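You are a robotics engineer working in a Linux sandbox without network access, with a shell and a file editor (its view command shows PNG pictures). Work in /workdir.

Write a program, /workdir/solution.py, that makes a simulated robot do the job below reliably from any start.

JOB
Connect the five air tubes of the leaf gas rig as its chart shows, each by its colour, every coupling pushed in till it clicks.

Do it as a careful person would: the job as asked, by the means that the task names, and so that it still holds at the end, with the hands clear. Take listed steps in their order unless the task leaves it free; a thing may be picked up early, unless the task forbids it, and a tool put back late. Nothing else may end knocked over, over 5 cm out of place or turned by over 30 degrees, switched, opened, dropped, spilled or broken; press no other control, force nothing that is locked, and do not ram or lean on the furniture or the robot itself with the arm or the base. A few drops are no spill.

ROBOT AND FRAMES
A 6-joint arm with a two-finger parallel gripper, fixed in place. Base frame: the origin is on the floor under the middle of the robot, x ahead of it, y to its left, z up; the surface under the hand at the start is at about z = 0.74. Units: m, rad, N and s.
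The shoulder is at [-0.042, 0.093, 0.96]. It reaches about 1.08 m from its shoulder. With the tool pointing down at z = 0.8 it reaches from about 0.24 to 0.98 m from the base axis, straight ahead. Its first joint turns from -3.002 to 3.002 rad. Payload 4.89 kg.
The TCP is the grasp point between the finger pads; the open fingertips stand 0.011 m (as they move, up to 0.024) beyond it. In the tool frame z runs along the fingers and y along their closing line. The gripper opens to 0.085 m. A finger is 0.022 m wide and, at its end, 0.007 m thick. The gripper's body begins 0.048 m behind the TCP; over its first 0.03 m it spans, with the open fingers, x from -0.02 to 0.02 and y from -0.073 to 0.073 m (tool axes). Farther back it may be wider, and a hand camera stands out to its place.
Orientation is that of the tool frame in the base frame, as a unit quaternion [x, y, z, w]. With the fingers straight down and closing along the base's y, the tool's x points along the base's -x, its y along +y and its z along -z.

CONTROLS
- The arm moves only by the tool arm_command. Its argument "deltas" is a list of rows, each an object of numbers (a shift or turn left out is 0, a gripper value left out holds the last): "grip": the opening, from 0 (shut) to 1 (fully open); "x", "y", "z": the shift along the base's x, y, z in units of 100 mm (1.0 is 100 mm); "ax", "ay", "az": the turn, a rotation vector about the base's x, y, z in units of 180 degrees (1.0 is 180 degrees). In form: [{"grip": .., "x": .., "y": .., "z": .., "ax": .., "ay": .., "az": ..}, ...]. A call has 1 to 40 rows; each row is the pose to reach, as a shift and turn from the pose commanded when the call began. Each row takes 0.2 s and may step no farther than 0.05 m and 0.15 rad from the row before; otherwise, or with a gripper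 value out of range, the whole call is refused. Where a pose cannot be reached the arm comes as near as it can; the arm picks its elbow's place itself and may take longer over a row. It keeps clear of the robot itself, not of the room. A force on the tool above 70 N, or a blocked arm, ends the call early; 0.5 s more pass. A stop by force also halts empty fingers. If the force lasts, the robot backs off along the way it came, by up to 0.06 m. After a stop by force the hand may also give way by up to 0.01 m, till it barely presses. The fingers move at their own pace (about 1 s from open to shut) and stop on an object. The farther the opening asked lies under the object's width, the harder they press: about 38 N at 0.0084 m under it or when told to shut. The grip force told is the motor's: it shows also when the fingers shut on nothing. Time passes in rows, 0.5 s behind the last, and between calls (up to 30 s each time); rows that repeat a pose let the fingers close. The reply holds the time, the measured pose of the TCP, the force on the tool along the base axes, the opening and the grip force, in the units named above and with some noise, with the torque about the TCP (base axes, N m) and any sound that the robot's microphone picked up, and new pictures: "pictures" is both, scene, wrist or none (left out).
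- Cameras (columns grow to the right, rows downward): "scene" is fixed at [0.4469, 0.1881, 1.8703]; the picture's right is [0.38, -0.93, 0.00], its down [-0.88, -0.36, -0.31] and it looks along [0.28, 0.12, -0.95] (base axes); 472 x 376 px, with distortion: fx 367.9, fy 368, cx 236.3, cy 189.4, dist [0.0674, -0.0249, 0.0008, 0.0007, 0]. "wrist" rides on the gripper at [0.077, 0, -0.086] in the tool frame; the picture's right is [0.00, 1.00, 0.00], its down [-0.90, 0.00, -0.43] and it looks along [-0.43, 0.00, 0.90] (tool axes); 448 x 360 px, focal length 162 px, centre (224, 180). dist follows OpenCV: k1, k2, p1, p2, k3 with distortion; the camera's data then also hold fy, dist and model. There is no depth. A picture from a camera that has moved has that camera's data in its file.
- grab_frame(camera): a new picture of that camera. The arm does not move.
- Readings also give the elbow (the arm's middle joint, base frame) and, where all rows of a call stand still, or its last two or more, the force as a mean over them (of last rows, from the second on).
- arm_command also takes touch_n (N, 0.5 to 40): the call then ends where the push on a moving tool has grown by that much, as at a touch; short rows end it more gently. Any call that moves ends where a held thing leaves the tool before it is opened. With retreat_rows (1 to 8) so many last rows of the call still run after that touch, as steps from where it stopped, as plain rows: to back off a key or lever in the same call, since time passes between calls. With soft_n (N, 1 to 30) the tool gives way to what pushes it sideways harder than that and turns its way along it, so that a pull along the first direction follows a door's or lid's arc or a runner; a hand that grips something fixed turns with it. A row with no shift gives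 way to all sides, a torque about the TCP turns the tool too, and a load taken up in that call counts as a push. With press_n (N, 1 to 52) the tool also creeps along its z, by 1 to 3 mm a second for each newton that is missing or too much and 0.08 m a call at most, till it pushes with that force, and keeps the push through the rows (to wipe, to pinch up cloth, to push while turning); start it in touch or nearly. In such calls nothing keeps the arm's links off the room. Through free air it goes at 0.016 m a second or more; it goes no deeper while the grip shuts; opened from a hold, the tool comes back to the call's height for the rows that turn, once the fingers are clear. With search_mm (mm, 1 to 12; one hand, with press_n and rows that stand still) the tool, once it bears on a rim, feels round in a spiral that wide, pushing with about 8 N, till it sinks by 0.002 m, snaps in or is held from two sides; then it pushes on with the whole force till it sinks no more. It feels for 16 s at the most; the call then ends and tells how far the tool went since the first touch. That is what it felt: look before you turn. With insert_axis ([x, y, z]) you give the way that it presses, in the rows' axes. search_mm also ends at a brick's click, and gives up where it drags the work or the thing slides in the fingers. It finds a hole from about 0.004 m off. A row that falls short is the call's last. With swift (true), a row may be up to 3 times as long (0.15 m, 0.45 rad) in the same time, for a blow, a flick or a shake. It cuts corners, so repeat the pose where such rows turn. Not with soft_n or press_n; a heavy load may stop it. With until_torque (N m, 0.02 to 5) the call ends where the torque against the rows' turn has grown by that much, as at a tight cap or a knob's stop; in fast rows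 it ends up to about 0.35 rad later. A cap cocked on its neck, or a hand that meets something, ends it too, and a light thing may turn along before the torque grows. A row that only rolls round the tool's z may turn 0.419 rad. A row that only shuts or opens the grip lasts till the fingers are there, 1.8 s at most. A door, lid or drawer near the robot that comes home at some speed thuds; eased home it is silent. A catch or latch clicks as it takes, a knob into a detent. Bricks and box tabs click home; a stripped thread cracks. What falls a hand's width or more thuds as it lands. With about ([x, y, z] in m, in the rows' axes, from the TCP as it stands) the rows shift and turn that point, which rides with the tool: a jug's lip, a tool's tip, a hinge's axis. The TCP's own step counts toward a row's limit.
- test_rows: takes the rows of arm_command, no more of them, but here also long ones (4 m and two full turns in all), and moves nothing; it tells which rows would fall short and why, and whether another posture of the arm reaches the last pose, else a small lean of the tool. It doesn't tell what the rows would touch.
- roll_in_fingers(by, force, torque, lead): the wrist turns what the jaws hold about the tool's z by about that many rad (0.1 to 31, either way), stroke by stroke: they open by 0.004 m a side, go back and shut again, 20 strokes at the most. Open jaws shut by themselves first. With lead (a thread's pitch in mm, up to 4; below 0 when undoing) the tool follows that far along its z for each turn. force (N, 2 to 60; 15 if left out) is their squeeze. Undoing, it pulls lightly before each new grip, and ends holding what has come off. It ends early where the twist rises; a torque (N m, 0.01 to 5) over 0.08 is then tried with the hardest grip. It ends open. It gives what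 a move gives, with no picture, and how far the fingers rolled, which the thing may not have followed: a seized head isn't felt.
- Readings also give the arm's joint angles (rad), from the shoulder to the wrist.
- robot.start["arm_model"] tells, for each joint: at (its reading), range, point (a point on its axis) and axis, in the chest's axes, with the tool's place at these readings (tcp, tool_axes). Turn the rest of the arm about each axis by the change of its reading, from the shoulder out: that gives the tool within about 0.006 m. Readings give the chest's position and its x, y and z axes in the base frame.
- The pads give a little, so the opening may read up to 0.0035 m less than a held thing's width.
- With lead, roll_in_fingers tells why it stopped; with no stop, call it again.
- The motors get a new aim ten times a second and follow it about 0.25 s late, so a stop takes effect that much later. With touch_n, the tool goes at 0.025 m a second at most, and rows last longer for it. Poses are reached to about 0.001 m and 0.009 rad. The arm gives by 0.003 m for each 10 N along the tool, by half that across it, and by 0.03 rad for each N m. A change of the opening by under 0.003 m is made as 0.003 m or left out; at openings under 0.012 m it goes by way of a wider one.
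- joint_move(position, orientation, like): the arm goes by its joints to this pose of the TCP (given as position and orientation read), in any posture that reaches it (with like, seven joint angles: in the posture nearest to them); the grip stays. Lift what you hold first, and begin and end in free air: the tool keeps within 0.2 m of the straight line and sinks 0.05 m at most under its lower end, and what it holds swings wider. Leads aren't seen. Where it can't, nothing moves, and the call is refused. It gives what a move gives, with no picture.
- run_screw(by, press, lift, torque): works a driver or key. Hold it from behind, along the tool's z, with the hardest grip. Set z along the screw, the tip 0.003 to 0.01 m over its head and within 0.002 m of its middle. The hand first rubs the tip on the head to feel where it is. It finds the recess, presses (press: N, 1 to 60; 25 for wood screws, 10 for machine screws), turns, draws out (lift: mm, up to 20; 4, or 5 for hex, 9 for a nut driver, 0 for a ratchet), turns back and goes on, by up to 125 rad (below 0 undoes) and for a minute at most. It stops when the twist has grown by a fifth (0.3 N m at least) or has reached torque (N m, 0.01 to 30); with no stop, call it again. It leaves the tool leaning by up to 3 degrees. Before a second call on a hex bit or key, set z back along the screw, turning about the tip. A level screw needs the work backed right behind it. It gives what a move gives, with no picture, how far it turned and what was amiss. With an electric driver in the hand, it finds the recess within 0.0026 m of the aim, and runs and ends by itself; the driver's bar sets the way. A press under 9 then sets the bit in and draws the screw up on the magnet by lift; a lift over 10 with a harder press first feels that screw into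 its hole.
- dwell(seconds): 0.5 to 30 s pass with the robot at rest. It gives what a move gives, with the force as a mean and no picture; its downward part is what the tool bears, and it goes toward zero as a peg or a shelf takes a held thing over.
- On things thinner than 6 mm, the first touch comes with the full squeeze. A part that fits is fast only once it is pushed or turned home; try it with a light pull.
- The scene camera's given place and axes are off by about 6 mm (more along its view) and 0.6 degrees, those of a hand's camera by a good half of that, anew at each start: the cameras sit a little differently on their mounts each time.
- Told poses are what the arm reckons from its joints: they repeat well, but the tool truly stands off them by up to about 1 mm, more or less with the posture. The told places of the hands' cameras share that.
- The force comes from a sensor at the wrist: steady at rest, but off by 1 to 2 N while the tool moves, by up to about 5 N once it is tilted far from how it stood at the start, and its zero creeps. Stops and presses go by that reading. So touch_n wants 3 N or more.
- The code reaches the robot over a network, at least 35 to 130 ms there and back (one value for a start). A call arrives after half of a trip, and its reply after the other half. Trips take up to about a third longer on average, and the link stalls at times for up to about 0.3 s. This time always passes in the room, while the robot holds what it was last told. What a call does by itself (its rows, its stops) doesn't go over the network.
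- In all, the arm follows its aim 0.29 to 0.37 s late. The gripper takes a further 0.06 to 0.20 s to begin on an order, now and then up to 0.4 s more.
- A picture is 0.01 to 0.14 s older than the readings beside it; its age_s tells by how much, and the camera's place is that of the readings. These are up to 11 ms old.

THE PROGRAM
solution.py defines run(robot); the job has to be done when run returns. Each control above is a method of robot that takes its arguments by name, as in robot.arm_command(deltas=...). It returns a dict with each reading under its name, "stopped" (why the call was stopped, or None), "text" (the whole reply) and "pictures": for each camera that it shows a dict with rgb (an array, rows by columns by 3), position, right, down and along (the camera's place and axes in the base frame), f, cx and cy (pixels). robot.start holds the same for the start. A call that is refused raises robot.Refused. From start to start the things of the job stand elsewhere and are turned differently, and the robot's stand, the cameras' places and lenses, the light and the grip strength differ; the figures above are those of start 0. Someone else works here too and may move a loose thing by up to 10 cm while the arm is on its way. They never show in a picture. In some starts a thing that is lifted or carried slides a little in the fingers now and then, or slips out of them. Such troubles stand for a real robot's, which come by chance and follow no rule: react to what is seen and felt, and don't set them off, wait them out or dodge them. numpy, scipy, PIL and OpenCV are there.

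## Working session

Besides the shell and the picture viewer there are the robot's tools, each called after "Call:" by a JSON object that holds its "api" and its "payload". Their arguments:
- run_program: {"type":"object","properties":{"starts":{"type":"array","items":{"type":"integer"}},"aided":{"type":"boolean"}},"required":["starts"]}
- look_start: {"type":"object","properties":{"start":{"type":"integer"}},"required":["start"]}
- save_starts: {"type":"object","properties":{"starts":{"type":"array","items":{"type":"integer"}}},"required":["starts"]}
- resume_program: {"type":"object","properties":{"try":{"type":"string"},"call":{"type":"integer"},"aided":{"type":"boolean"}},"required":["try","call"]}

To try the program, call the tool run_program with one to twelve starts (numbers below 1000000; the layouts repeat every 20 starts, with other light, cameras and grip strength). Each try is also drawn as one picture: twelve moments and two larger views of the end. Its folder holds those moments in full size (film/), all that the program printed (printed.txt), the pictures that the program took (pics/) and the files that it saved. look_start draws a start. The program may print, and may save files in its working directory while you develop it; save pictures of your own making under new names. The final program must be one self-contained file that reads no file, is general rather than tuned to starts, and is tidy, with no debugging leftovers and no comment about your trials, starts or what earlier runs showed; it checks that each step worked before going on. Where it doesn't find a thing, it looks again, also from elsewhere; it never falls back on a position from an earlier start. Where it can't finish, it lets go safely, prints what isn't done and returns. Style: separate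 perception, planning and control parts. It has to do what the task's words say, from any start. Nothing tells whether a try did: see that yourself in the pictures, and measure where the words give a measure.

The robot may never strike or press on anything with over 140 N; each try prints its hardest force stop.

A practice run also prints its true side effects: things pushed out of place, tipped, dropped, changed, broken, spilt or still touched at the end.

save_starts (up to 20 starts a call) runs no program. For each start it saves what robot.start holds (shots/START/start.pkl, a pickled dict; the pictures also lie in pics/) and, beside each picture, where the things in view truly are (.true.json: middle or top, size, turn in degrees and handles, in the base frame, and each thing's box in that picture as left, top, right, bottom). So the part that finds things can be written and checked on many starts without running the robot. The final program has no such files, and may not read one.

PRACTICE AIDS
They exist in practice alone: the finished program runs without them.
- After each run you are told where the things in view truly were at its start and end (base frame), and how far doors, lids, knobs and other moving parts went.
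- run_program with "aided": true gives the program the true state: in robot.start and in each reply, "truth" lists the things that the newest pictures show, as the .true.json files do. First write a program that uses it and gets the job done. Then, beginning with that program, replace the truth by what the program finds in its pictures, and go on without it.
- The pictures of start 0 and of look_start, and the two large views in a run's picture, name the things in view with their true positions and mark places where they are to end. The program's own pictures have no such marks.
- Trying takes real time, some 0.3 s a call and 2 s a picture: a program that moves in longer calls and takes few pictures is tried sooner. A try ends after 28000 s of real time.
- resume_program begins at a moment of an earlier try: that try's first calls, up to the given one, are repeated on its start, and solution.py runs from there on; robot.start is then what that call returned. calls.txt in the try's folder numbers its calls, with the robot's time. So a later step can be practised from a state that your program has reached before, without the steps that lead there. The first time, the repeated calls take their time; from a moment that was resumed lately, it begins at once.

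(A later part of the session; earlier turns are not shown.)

Call:
{"api": "run_program", "payload": {"starts": [5010,5111,5212,5313,5414,5515,5616,5717,5818,5919,6003,6118], "aided": false}}

```text
start 5010: the program ran to its end; ended at 631 s after 258 calls; force stops 0; side effects: none; picture: runs/035_start5010/film.png
truly, at the start (base frame, m): red tube middle [0.722, 0.205, 0.748]; red coupling middle [0.745, 0.3, 0.746], turned -39.0 degrees; red coupling middle [0.787, 0.266, 0.746], turned -39.0 degrees; yellow tube middle [0.342, 0.532, 0.743]; yellow coupling middle [0.421, 0.584, 0.746], turned -73.0 degrees; yellow coupling middle [0.437, 0.532, 0.746], turned -73.0 degrees; green tube middle [0.949, 0.167, 0.743]; green coupling middle [0.989, 0.253, 0.746], turned -41.0 degrees; green coupling middle [1.03, 0.217, 0.746], turned -41.0 degrees; blue tube middle [0.23, 0.589, 0.743]; blue coupling middle [0.264, 0.678, 0.746], turned -37.0 degrees; blue coupling middle [0.307, 0.646, 0.746], turned -37.0 degrees; purple tube middle [0.763, 0.182, 0.743]; purple coupling middle [0.672, 0.208, 0.746], turned 58.0 degrees; purple coupling middle [0.701, 0.253, 0.746], turned 58.0 degrees
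truly, at the end (base frame, m): red tube middle [0.499, 0.454, 0.763]; red coupling middle [0.508, 0.563, 0.78], turned -45.0 degrees; red coupling middle [0.597, 0.474, 0.78], turned -45.0 degrees; yellow tube middle [0.522, 0.43, 0.762]; yellow coupling middle [0.538, 0.534, 0.78], turned -45.0 degrees; yellow coupling middle [0.627, 0.445, 0.78], turned -45.0 degrees; green tube middle [0.551, 0.4, 0.764]; green coupling middle [0.568, 0.504, 0.78], turned -45.0 degrees; green coupling middle [0.657, 0.415, 0.78], turned -45.0 degrees; blue tube middle [0.653, 0.295, 0.762]; blue coupling middle [0.686, 0.385, 0.78], turned -45.0 degrees; blue coupling middle [0.746, 0.326, 0.78], turned -45.0 degrees; purple tube middle [0.684, 0.265, 0.761]; purple coupling middle [0.716, 0.356, 0.78], turned -45.0 degrees; purple coupling middle [0.775, 0.296, 0.78], turned -45.0 degrees; tube chart middle [0.881, 0.558, 0.873], turned -43.0 degrees
All five tubes are connected.

start 5111: the program ran to its end; ended at 704 s after 285 calls; force stops 0; side effects: none; picture: runs/035_start5111/film.png
truly, at the start (base frame, m): red tube middle [0.721, 0.148, 0.743]; red coupling middle [0.767, 0.231, 0.746], turned -45.0 degrees; red coupling middle [0.805, 0.192, 0.746], turned -45.0 degrees; yellow tube middle [0.362, 0.564, 0.743]; yellow coupling middle [0.373, 0.658, 0.746], turned -23.0 degrees; yellow coupling middle [0.422, 0.636, 0.746], turned -23.0 degrees; green tube middle [0.897, 0.186, 0.743]; green coupling middle [0.957, 0.26, 0.746], turned -55.0 degrees; green coupling middle [0.987, 0.216, 0.746], turned -55.0 degrees; blue tube middle [0.214, 0.753, 0.743]; blue coupling middle [0.288, 0.812, 0.746], turned -67.0 degrees; blue coupling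 middle [0.309, 0.762, 0.746], turned -67.0 degrees; purple tube middle [0.589, 0.308, 0.743]; purple coupling middle [0.509, 0.359, 0.746], turned 41.0 degrees; purple coupling middle [0.55, 0.394, 0.746], turned 41.0 degrees
truly, at the end (base frame, m): red tube middle [0.423, 0.457, 0.764]; red coupling middle [0.438, 0.563, 0.78], turned -45.0 degrees; red coupling middle [0.526, 0.474, 0.78], turned -45.0 degrees; yellow tube middle [0.451, 0.43, 0.764]; yellow coupling middle [0.467, 0.533, 0.781], turned -45.0 degrees; yellow coupling middle [0.556, 0.444, 0.781], turned -45.0 degrees; green tube middle [0.481, 0.4, 0.761]; green coupling middle [0.497, 0.503, 0.781], turned -44.0 degrees; green coupling middle [0.585, 0.415, 0.78], turned -46.0 degrees; blue tube middle [0.584, 0.293, 0.763]; blue coupling middle [0.616, 0.385, 0.78], turned -45.0 degrees; blue coupling middle [0.675, 0.326, 0.78], turned -45.0 degrees; purple tube middle [0.613, 0.265, 0.761]; purple coupling middle [0.645, 0.355, 0.78], turned -45.0 degrees; purple coupling middle [0.705, 0.296, 0.78], turned -45.0 degrees; tube chart middle [0.819, 0.573, 0.873], turned -42.0 degrees
All five tubes are connected.

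start 5212: the program ran to its end; ended at 722 s after 283 calls; force stops 0; side effects: none; picture: runs/035_start5212/film.png
truly, at the start (base frame, m): red tube middle [0.595, 0.224, 0.743]; red coupling middle [0.643, 0.306, 0.747], turned -46.0 degrees; red coupling middle [0.68, 0.267, 0.746], turned -46.0 degrees; yellow tube middle [0.332, 0.578, 0.743]; yellow coupling middle [0.325, 0.672, 0.746], turned -12.0 degrees; yellow coupling middle [0.378, 0.661, 0.746], turned -12.0 degrees; green tube middle [0.938, 0.18, 0.743]; green coupling middle [0.964, 0.272, 0.746], turned -32.0 degrees; green coupling middle [1.01, 0.243, 0.746], turned -32.0 degrees; blue tube middle [0.375, 0.74, 0.743]; blue coupling middle [0.409, 0.828, 0.746], turned -37.0 degrees; blue coupling middle [0.452, 0.796, 0.746], turned -37.0 degrees; purple tube middle [0.607, 0.321, 0.743]; purple coupling middle [0.519, 0.357, 0.746], turned 52.0 degrees; purple coupling middle [0.553, 0.399, 0.746], turned 52.0 degrees
truly, at the end (base frame, m): red tube middle [0.458, 0.495, 0.761]; red coupling middle [0.473, 0.599, 0.78], turned -45.0 degrees; red coupling middle [0.562, 0.51, 0.78], turned -45.0 degrees; yellow tube middle [0.487, 0.465, 0.762]; yellow coupling middle [0.503, 0.569, 0.78], turned -45.0 degrees; yellow coupling middle [0.591, 0.48, 0.78], turned -45.0 degrees; green tube middle [0.516, 0.435, 0.763]; green coupling middle [0.532, 0.539, 0.78], turned -45.0 degrees; green coupling middle [0.621, 0.45, 0.78], turned -45.0 degrees; blue tube middle [0.617, 0.33, 0.761]; blue coupling middle [0.651, 0.421, 0.78], turned -45.0 degrees; blue coupling middle [0.71, 0.361, 0.78], turned -45.0 degrees; purple tube middle [0.649, 0.3, 0.761];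 purple coupling middle [0.681, 0.391, 0.78], turned -45.0 degrees; purple coupling middle [0.74, 0.331, 0.78], turned -45.0 degrees; tube chart middle [0.766, 0.724, 0.873], turned -38.0 degrees
All five tubes are connected.

start 5313: the program ran to its end; ended at 646 s after 258 calls; force stops 0; side effects: none; picture: runs/035_start5313/film.png
truly, at the start (base frame, m): red tube middle [0.851, 0.2, 0.743]; red coupling middle [0.868, 0.292, 0.746], turned -25.0 degrees; red coupling middle [0.917, 0.269, 0.746], turned -24.0 degrees; yellow tube middle [0.304, 0.553, 0.743]; yellow coupling middle [0.368, 0.623, 0.746], turned -59.0 degrees; yellow coupling middle [0.396, 0.576, 0.746], turned -59.0 degrees; green tube middle [0.831, 0.055, 0.743]; green coupling middle [0.861, 0.146, 0.746], turned -35.0 degrees; green coupling middle [0.906, 0.115, 0.746], turned -35.0 degrees; blue tube middle [0.182, 0.684, 0.743]; blue coupling middle [0.257, 0.743, 0.746], turned -68.0 degrees; blue coupling middle [0.277, 0.692, 0.746], turned -68.0 degrees; purple tube middle [0.722, 0.236, 0.743]; purple coupling middle [0.627, 0.237, 0.746], turned 73.0 degrees; purple coupling middle [0.643, 0.288, 0.746], turned 73.0 degrees
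truly, at the end (base frame, m): red tube middle [0.421, 0.459, 0.765]; red coupling middle [0.438, 0.563, 0.78], turned -45.0 degrees; red coupling middle [0.526, 0.474, 0.781], turned -45.0 degrees; yellow tube middle [0.452, 0.429, 0.763]; yellow coupling middle [0.467, 0.533, 0.78], turned -45.0 degrees; yellow coupling middle [0.556, 0.444, 0.78], turned -45.0 degrees; green tube middle [0.481, 0.4, 0.76]; green coupling middle [0.497, 0.504, 0.78], turned -45.0 degrees; green coupling middle [0.586, 0.415, 0.78], turned -45.0 degrees; blue tube middle [0.584, 0.292, 0.762]; blue coupling middle [0.615, 0.385, 0.78], turned -45.0 degrees; blue coupling middle [0.675, 0.325, 0.78], turned -45.0 degrees; purple tube middle [0.613, 0.265, 0.761]; purple coupling middle [0.645, 0.355, 0.78], turned -45.0 degrees; purple coupling middle [0.704, 0.296, 0.78], turned -45.0 degrees; tube chart middle [0.847, 0.556, 0.873], turned -49.0 degrees
truly, parts that move: glass office door turns from 0 (shut) to 100 (open) degrees: 92 at the start, 92 to 92 on the way, 92 at the end
All five tubes are connected.

start 5414: the program ran to its end; ended at 652 s after 256 calls; force stops 0; side effects: none; picture: runs/035_start5414/film.png
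truly, at the start (base frame, m): red tube middle [0.571, 0.246, 0.749]; red coupling middle [0.632, 0.313, 0.746], turned -59.0 degrees; red coupling middle [0.666, 0.269, 0.747], turned -60.0 degrees; yellow tube middle [0.348, 0.723, 0.743]; yellow coupling middle [0.378, 0.813, 0.746], turned -35.0 degrees; yellow coupling middle [0.422, 0.782, 0.746], turned -35.0 degrees; green tube middle [0.688, 0.099, 0.743]; green coupling middle [0.7, 0.194, 0.746], turned -24.0 degrees; green coupling middle [0.749, 0.172, 0.746], turned -24.0 degrees; blue tube middle [0.167, 0.812, 0.743]; blue coupling middle [0.253, 0.851, 0.746], turned -82.0 degrees; blue coupling middle [0.261, 0.798, 0.746], turned -82.0 degrees; purple tube middle [0.617, 0.239, 0.743]; purple coupling middle [0.525, 0.259, 0.746], turned 62.0 degrees; purple coupling middle [0.55, 0.307, 0.746], turned 62.0 degrees
truly, at the end (base frame, m): red tube middle [0.385, 0.497, 0.762]; red coupling middle [0.402, 0.599, 0.78], turned -45.0 degrees; red coupling middle [0.491, 0.51, 0.78], turned -46.0 degrees; yellow tube middle [0.416, 0.465, 0.761]; yellow coupling middle [0.432, 0.569, 0.78], turned -45.0 degrees; yellow coupling middle [0.521, 0.48, 0.78], turned -45.0 degrees; green tube middle [0.445, 0.435, 0.763]; green coupling middle [0.461, 0.539, 0.78], turned -45.0 degrees; green coupling middle [0.551, 0.45, 0.78], turned -45.0 degrees; blue tube middle [0.547, 0.33, 0.761]; blue coupling middle [0.58, 0.421, 0.78], turned -45.0 degrees; blue coupling middle [0.639, 0.361, 0.78], turned -45.0 degrees; purple tube middle [0.578, 0.3, 0.76]; purple coupling middle [0.61, 0.391, 0.78], turned -45.0 degrees; purple coupling middle [0.669, 0.331, 0.78], turned -45.0 degrees; tube chart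 middle [0.718, 0.72, 0.873], turned -52.0 degrees
All five tubes are connected.

start 5515: the program ran to its end; ended at 658 s after 254 calls; force stops 0; side effects: none; picture: runs/035_start5515/film.png
truly, at the start (base frame, m): red tube middle [0.849, 0.113, 0.743]; red coupling middle [0.888, 0.199, 0.746], turned -40.0 degrees; red coupling middle [0.929, 0.164, 0.746], turned -40.0 degrees; yellow tube middle [0.374, 0.457, 0.743]; yellow coupling middle [0.42, 0.539, 0.746], turned -46.0 degrees; yellow coupling middle [0.458, 0.5, 0.746], turned -46.0 degrees; green tube middle [0.795, -0.015, 0.743]; green coupling middle [0.869, 0.045, 0.746], turned -68.0 degrees; green coupling middle [0.89, -0.005, 0.746], turned -68.0 degrees; blue tube middle [0.357, 0.749, 0.743]; blue coupling middle [0.444, 0.787, 0.746], turned -83.0 degrees; blue coupling middle [0.451, 0.733, 0.746], turned -83.0 degrees; purple tube middle [0.628, 0.214, 0.743]; purple coupling middle [0.539, 0.247, 0.746], turned 53.0 degrees; purple coupling middle [0.571, 0.29, 0.746], turned 53.0 degrees
truly, at the end (base frame, m): red tube middle [0.493, 0.387, 0.764]; red coupling middle [0.508, 0.493, 0.78], turned -45.0 degrees; red coupling middle [0.597, 0.403, 0.78], turned -45.0 degrees; yellow tube middle [0.522, 0.358, 0.763]; yellow coupling middle [0.537, 0.462, 0.78], turned -45.0 degrees; yellow coupling middle [0.627, 0.374, 0.78], turned -45.0 degrees; green tube middle [0.552, 0.329, 0.761]; green coupling middle [0.567, 0.433, 0.78], turned -45.0 degrees; green coupling middle [0.657, 0.344, 0.78], turned -45.0 degrees; blue tube middle [0.654, 0.222, 0.763]; blue coupling middle [0.686, 0.314, 0.78], turned -45.0 degrees; blue coupling middle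 [0.746, 0.255, 0.78], turned -45.0 degrees; purple tube middle [0.684, 0.193, 0.76]; purple coupling middle [0.716, 0.285, 0.78], turned -45.0 degrees; purple coupling middle [0.775, 0.225, 0.78], turned -45.0 degrees; tube chart middle [0.918, 0.479, 0.873], turned -39.0 degrees
truly, parts that move: glass office door turns from 0 (shut) to 100 (open) degrees: 92 at the start, 92 to 92 on the way, 92 at the end
All five tubes are connected.

start 5616: the program ran to its end; ended at 653 s after 255 calls; force stops 0; side effects: none; picture: runs/035_start5616/film.png
truly, at the start (base frame, m): red tube middle [0.815, 0.137, 0.745]; red coupling middle [0.806, 0.237, 0.747], turned -8.0 degrees; red coupling middle [0.886, 0.206, 0.746], turned -30.0 degrees; yellow tube middle [0.271, 0.483, 0.743]; yellow coupling middle [0.329, 0.557, 0.746], turned -54.0 degrees; yellow coupling middle [0.361, 0.514, 0.746], turned -54.0 degrees; green tube middle [0.871, 0.025, 0.743]; green coupling middle [0.884, 0.12, 0.746], turned -24.0 degrees; green coupling middle [0.933, 0.097, 0.746], turned -24.0 degrees; blue tube middle [0.391, 0.626, 0.743]; blue coupling middle [0.392, 0.721, 0.746], turned -17.0 degrees; purple tube middle [0.765, 0.165, 0.743]; purple coupling middle [0.673, 0.188, 0.746], turned 60.0 degrees; purple coupling middle [0.699, 0.234, 0.746], turned 60.0 degrees
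truly, at the end (base frame, m): red tube middle [0.458, 0.422, 0.764]; red coupling middle [0.473, 0.528, 0.78], turned -45.0 degrees; red coupling middle [0.562, 0.439, 0.779], turned -45.0 degrees; yellow tube middle [0.487, 0.394, 0.763]; yellow coupling middle [0.502, 0.498, 0.78], turned -45.0 degrees; yellow coupling middle [0.591, 0.409, 0.78], turned -45.0 degrees; green tube middle [0.517, 0.364, 0.761]; green coupling middle [0.532, 0.468, 0.78], turned -45.0 degrees; green coupling middle [0.621, 0.38, 0.78], turned -45.0 degrees; blue tube middle [0.619, 0.257, 0.762]; blue coupling middle [0.651, 0.35, 0.78], turned -45.0 degrees; blue coupling middle [0.71, 0.29, 0.78], turned -45.0 degrees; purple tube middle [0.648, 0.23, 0.761]; purple coupling middle [0.681, 0.32, 0.78], turned -45.0 degrees; purple coupling middle [0.74, 0.261, 0.78], turned -45.0 degrees; tube chart middle [0.886, 0.572, 0.873], turned -46.0 degrees
truly, parts that move: glass office door turns from 0 (shut) to 100 (open) degrees: 92 at the start, 92 to 92 on the way, 92 at the end
All five tubes are connected.

start 5717: the program ran to its end; ended at 651 s after 254 calls; force stops 0; side effects: none; picture: runs/035_start5717/film.png
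truly, at the start (base frame, m): red tube middle [0.697, 0.038, 0.743]; red coupling middle [0.775, 0.089, 0.746], turned -74.0 degrees; red coupling middle [0.792, 0.038, 0.746], turned -73.0 degrees; yellow tube middle [0.31, 0.398, 0.743]; yellow coupling middle [0.339, 0.488, 0.746], turned -34.0 degrees; yellow coupling middle [0.384, 0.458, 0.746], turned -34.0 degrees; green tube middle [0.85, -0.086, 0.743]; green coupling middle [0.879, 0.005, 0.746], turned -34.0 degrees; green coupling middle [0.923, -0.026, 0.746], turned -34.0 degrees; blue tube middle [0.255, 0.477, 0.743]; blue coupling middle [0.262, 0.572, 0.746], turned -21.0 degrees; blue coupling middle [0.313, 0.553, 0.746], turned -20.0 degrees; purple tube middle [0.607, 0.012, 0.743]; purple coupling middle [0.568, 0.097, 0.746], turned 10.0 degrees; purple coupling middle [0.62, 0.106, 0.746], turned 5.0 degrees
truly, at the end (base frame, m): red tube middle [0.423, 0.316, 0.764]; red coupling middle [0.438, 0.422, 0.78], turned -45.0 degrees; red coupling middle [0.527, 0.333, 0.78], turned -45.0 degrees; yellow tube middle [0.452, 0.288, 0.763]; yellow coupling middle [0.467, 0.392, 0.78], turned -45.0 degrees; yellow coupling middle [0.556, 0.303, 0.78], turned -45.0 degrees; green tube middle [0.482, 0.258, 0.761]; green coupling middle [0.497, 0.362, 0.78], turned -45.0 degrees; green coupling middle [0.586, 0.273, 0.78], turned -45.0 degrees; blue tube middle [0.584, 0.151, 0.763]; blue coupling middle [0.615, 0.243, 0.78], turned -45.0 degrees; blue coupling middle [0.675, 0.184, 0.78], turned -45.0 degrees; purple tube middle [0.614, 0.122, 0.761]; purple coupling middle [0.645, 0.214, 0.78], turned -45.0 degrees; purple coupling middle [0.705, 0.154, 0.78], turned -45.0 degrees;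 tube chart middle [0.817, 0.463, 0.873], turned -39.0 degrees
truly, parts that move: glass office door turns from 0 (shut) to 100 (open) degrees: 92 at the start, 92 to 92 on the way, 92 at the end
All five tubes are connected.

start 5818: the program ran to its end; ended at 633 s after 255 calls; force stops 0; side effects: none; picture: runs/035_start5818/film.png
truly, at the start (base frame, m): red tube middle [0.775, 0.175, 0.743]; red coupling middle [0.795, 0.268, 0.746], turned -29.0 degrees; red coupling middle [0.842, 0.242, 0.746], turned -29.0 degrees; yellow tube middle [0.213, 0.519, 0.743]; yellow coupling middle [0.217, 0.614, 0.746], turned -19.0 degrees; yellow coupling middle [0.268, 0.596, 0.746], turned -19.0 degrees; green tube middle [0.692, 0.008, 0.743]; green coupling middle [0.706, 0.102, 0.746], turned -25.0 degrees; green coupling middle [0.755, 0.079, 0.746], turned -25.0 degrees; blue tube middle [0.152, 0.666, 0.743]; blue coupling middle [0.226, 0.726, 0.746], turned -67.0 degrees; blue coupling middle [0.247, 0.676, 0.746], turned -67.0 degrees; purple tube middle [0.551, 0.331, 0.743]; purple coupling middle [0.457, 0.322, 0.746], turned 80.0 degrees; purple coupling middle [0.467, 0.375, 0.746], turned 80.0 degrees
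truly, at the end (base frame, m): red tube middle [0.352, 0.457, 0.765]; red coupling middle [0.367, 0.563, 0.78], turned -45.0 degrees; red coupling middle [0.456, 0.474, 0.78], turned -45.0 degrees; yellow tube middle [0.381, 0.429, 0.762]; yellow coupling middle [0.396, 0.534, 0.78], turned -45.0 degrees; yellow coupling middle [0.485, 0.444, 0.78], turned -45.0 degrees; green tube middle [0.411, 0.4, 0.76]; green coupling middle [0.426, 0.504, 0.78], turned -45.0 degrees; green coupling middle [0.515, 0.415, 0.78], turned -45.0 degrees; blue tube middle [0.513, 0.293, 0.762]; blue coupling middle [0.545, 0.385, 0.78], turned -45.0 degrees; blue coupling middle [0.604, 0.326, 0.78], turned -45.0 degrees; purple tube middle [0.541, 0.266, 0.761]; purple coupling middle [0.575, 0.355, 0.78], turned -45.0 degrees; purple coupling middle [0.634, 0.296, 0.78], turned -45.0 degrees; tube chart middle [0.701, 0.653, 0.873], turned -38.0 degrees
truly, parts that move: glass office door turns from 0 (shut) to 100 (open) degrees: 92 at the start, 92 to 92 on the way, 92 at the end
All five tubes are connected.

start 5919: the program ran to its end; ended at 731 s after 286 calls; force stops 0; side effects: none; picture: runs/035_start5919/film.png
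truly, at the start (base frame, m): red tube middle [0.559, 0.18, 0.743]; red coupling middle [0.605, 0.262, 0.746], turned -46.0 degrees; red coupling middle [0.643, 0.224, 0.746], turned -46.0 degrees; yellow tube middle [0.208, 0.471, 0.743]; yellow coupling middle [0.192, 0.564, 0.746], turned -6.0 degrees; yellow coupling middle [0.245, 0.558, 0.746], turned -6.0 degrees; green tube middle [0.847, 0.136, 0.743]; green coupling middle [0.869, 0.229, 0.746], turned -30.0 degrees; green coupling middle [0.916, 0.202, 0.746], turned -30.0 degrees; blue tube middle [0.317, 0.651, 0.743]; blue coupling middle [0.355, 0.738, 0.746], turned -40.0 degrees; blue coupling middle [0.397, 0.704, 0.746], turned -40.0 degrees; purple tube middle [0.565, 0.291, 0.743]; purple coupling middle [0.507, 0.356, 0.746], turned 25.0 degrees; purple coupling middle [0.555, 0.378, 0.746], turned 26.0 degrees
truly, at the end (base frame, m): red tube middle [0.352, 0.46, 0.761]; red coupling middle [0.367, 0.563, 0.78], turned -45.0 degrees; red coupling middle [0.456, 0.474, 0.78], turned -45.0 degrees; yellow tube middle [0.381, 0.429, 0.762]; yellow coupling middle [0.396, 0.534, 0.78], turned -45.0 degrees; yellow coupling middle [0.485, 0.444, 0.78], turned -45.0 degrees; green tube middle [0.409, 0.4, 0.763]; green coupling middle [0.426, 0.504, 0.781], turned -45.0 degrees; green coupling middle [0.515, 0.414, 0.78], turned -45.0 degrees; blue tube middle [0.511, 0.296, 0.76]; blue coupling middle [0.545, 0.385, 0.78], turned -45.0 degrees; blue coupling middle [0.604, 0.326, 0.78], turned -45.0 degrees; purple tube middle [0.543, 0.275, 0.765]; purple coupling middle [0.574, 0.355, 0.78], turned -45.0 degrees; purple coupling middle [0.634, 0.296, 0.78], turned -45.0 degrees; tube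 chart middle [0.75, 0.569, 0.873], turned -42.0 degrees
All five tubes are connected.

start 6003: the program ran to its end; ended at 661 s after 259 calls; force stops 0; side effects: none; picture: runs/035_start6003/film.png
truly, at the start (base frame, m): red tube middle [0.975, 0.212, 0.743]; yellow tube middle [0.397, 0.573, 0.743]; yellow coupling middle [0.402, 0.667, 0.746], turned -20.0 degrees; yellow coupling middle [0.453, 0.649, 0.746], turned -20.0 degrees; green tube middle [1.002, 0.192, 0.745]; green coupling middle [1.056, 0.267, 0.747], turned -57.0 degrees; green coupling middle [1.095, 0.226, 0.746], turned -54.0 degrees; blue tube middle [0.362, 0.668, 0.743]; blue coupling middle [0.366, 0.763, 0.746], turned -18.0 degrees; blue coupling middle [0.417, 0.745, 0.746], turned -18.0 degrees; purple tube middle [0.709, 0.322, 0.743]; purple coupling middle [0.615, 0.333, 0.746], turned 67.0 degrees; purple coupling middle [0.636, 0.382, 0.746], turned 67.0 degrees
truly, at the end (base frame, m): red tube middle [0.528, 0.494, 0.763]; red coupling middle [0.544, 0.599, 0.78], turned -45.0 degrees; red coupling middle [0.632, 0.509, 0.78], turned -45.0 degrees; yellow tube middle [0.558, 0.465, 0.762]; yellow coupling middle [0.573, 0.569, 0.78], turned -45.0 degrees; yellow coupling middle [0.662, 0.48, 0.78], turned -45.0 degrees; green tube middle [0.587, 0.436, 0.761]; green coupling middle [0.603, 0.539, 0.78], turned -45.0 degrees; green coupling middle [0.692, 0.45, 0.78], turned -45.0 degrees; blue tube middle [0.69, 0.328, 0.763]; blue coupling middle [0.722, 0.42, 0.78], turned -45.0 degrees; blue coupling middle [0.781, 0.361, 0.78], turned -45.0 degrees; purple tube middle [0.72, 0.299, 0.761]; purple coupling middle [0.751, 0.391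, 0.78], turned -45.0 degrees; purple coupling middle [0.811, 0.331, 0.781], turned -45.0 degrees; tube chart middle [0.897, 0.661, 0.873], turned -39.0 degrees
All five tubes are connected.

start 6118: the program ran to its end; ended at 637 s after 256 calls; force stops 0; side effects: none; picture: runs/035_start6118/film.png
truly, at the start (base frame, m): red tube middle [0.775, 0.175, 0.743]; red coupling middle [0.795, 0.268, 0.746], turned -29.0 degrees; red coupling middle [0.842, 0.242, 0.746], turned -29.0 degrees; yellow tube middle [0.213, 0.519, 0.743]; yellow coupling middle [0.217, 0.614, 0.746], turned -19.0 degrees; yellow coupling middle [0.268, 0.596, 0.746], turned -19.0 degrees; green tube middle [0.692, 0.008, 0.743]; green coupling middle [0.706, 0.102, 0.746], turned -25.0 degrees; green coupling middle [0.755, 0.079, 0.746], turned -25.0 degrees; blue tube middle [0.152, 0.666, 0.743]; blue coupling middle [0.226, 0.726, 0.746], turned -67.0 degrees; blue coupling middle [0.247, 0.676, 0.746], turned -67.0 degrees; purple tube middle [0.551, 0.331, 0.743]; purple coupling middle [0.457, 0.322, 0.746], turned 80.0 degrees; purple coupling middle [0.467, 0.375, 0.746], turned 80.0 degrees
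truly, at the end (base frame, m): red tube middle [0.352, 0.457, 0.764]; red coupling middle [0.367, 0.563, 0.78], turned -45.0 degrees; red coupling middle [0.456, 0.474, 0.78], turned -45.0 degrees; yellow tube middle [0.381, 0.429, 0.763]; yellow coupling middle [0.397, 0.534, 0.78], turned -45.0 degrees; yellow coupling middle [0.485, 0.445, 0.78], turned -45.0 degrees; green tube middle [0.411, 0.4, 0.761]; green coupling middle [0.426, 0.504, 0.78], turned -45.0 degrees; green coupling middle [0.515, 0.415, 0.78], turned -45.0 degrees; blue tube middle [0.513, 0.293, 0.762]; blue coupling middle [0.545, 0.385, 0.78], turned -45.0 degrees; blue coupling middle [0.604, 0.326, 0.78], turned -45.0 degrees; purple tube middle [0.541, 0.266, 0.76]; purple coupling middle [0.575, 0.355, 0.78], turned -45.0 degrees; purple coupling middle [0.634, 0.296, 0.78], turned -45.0 degrees; tube chart middle [0.701, 0.653, 0.873], turned -38.0 degrees
truly, parts that move: glass office door turns from 0 (shut) to 100 (open) degrees: 92 at the start, 92 to 92 on the way, 92 at the end
All five tubes are connected.
```

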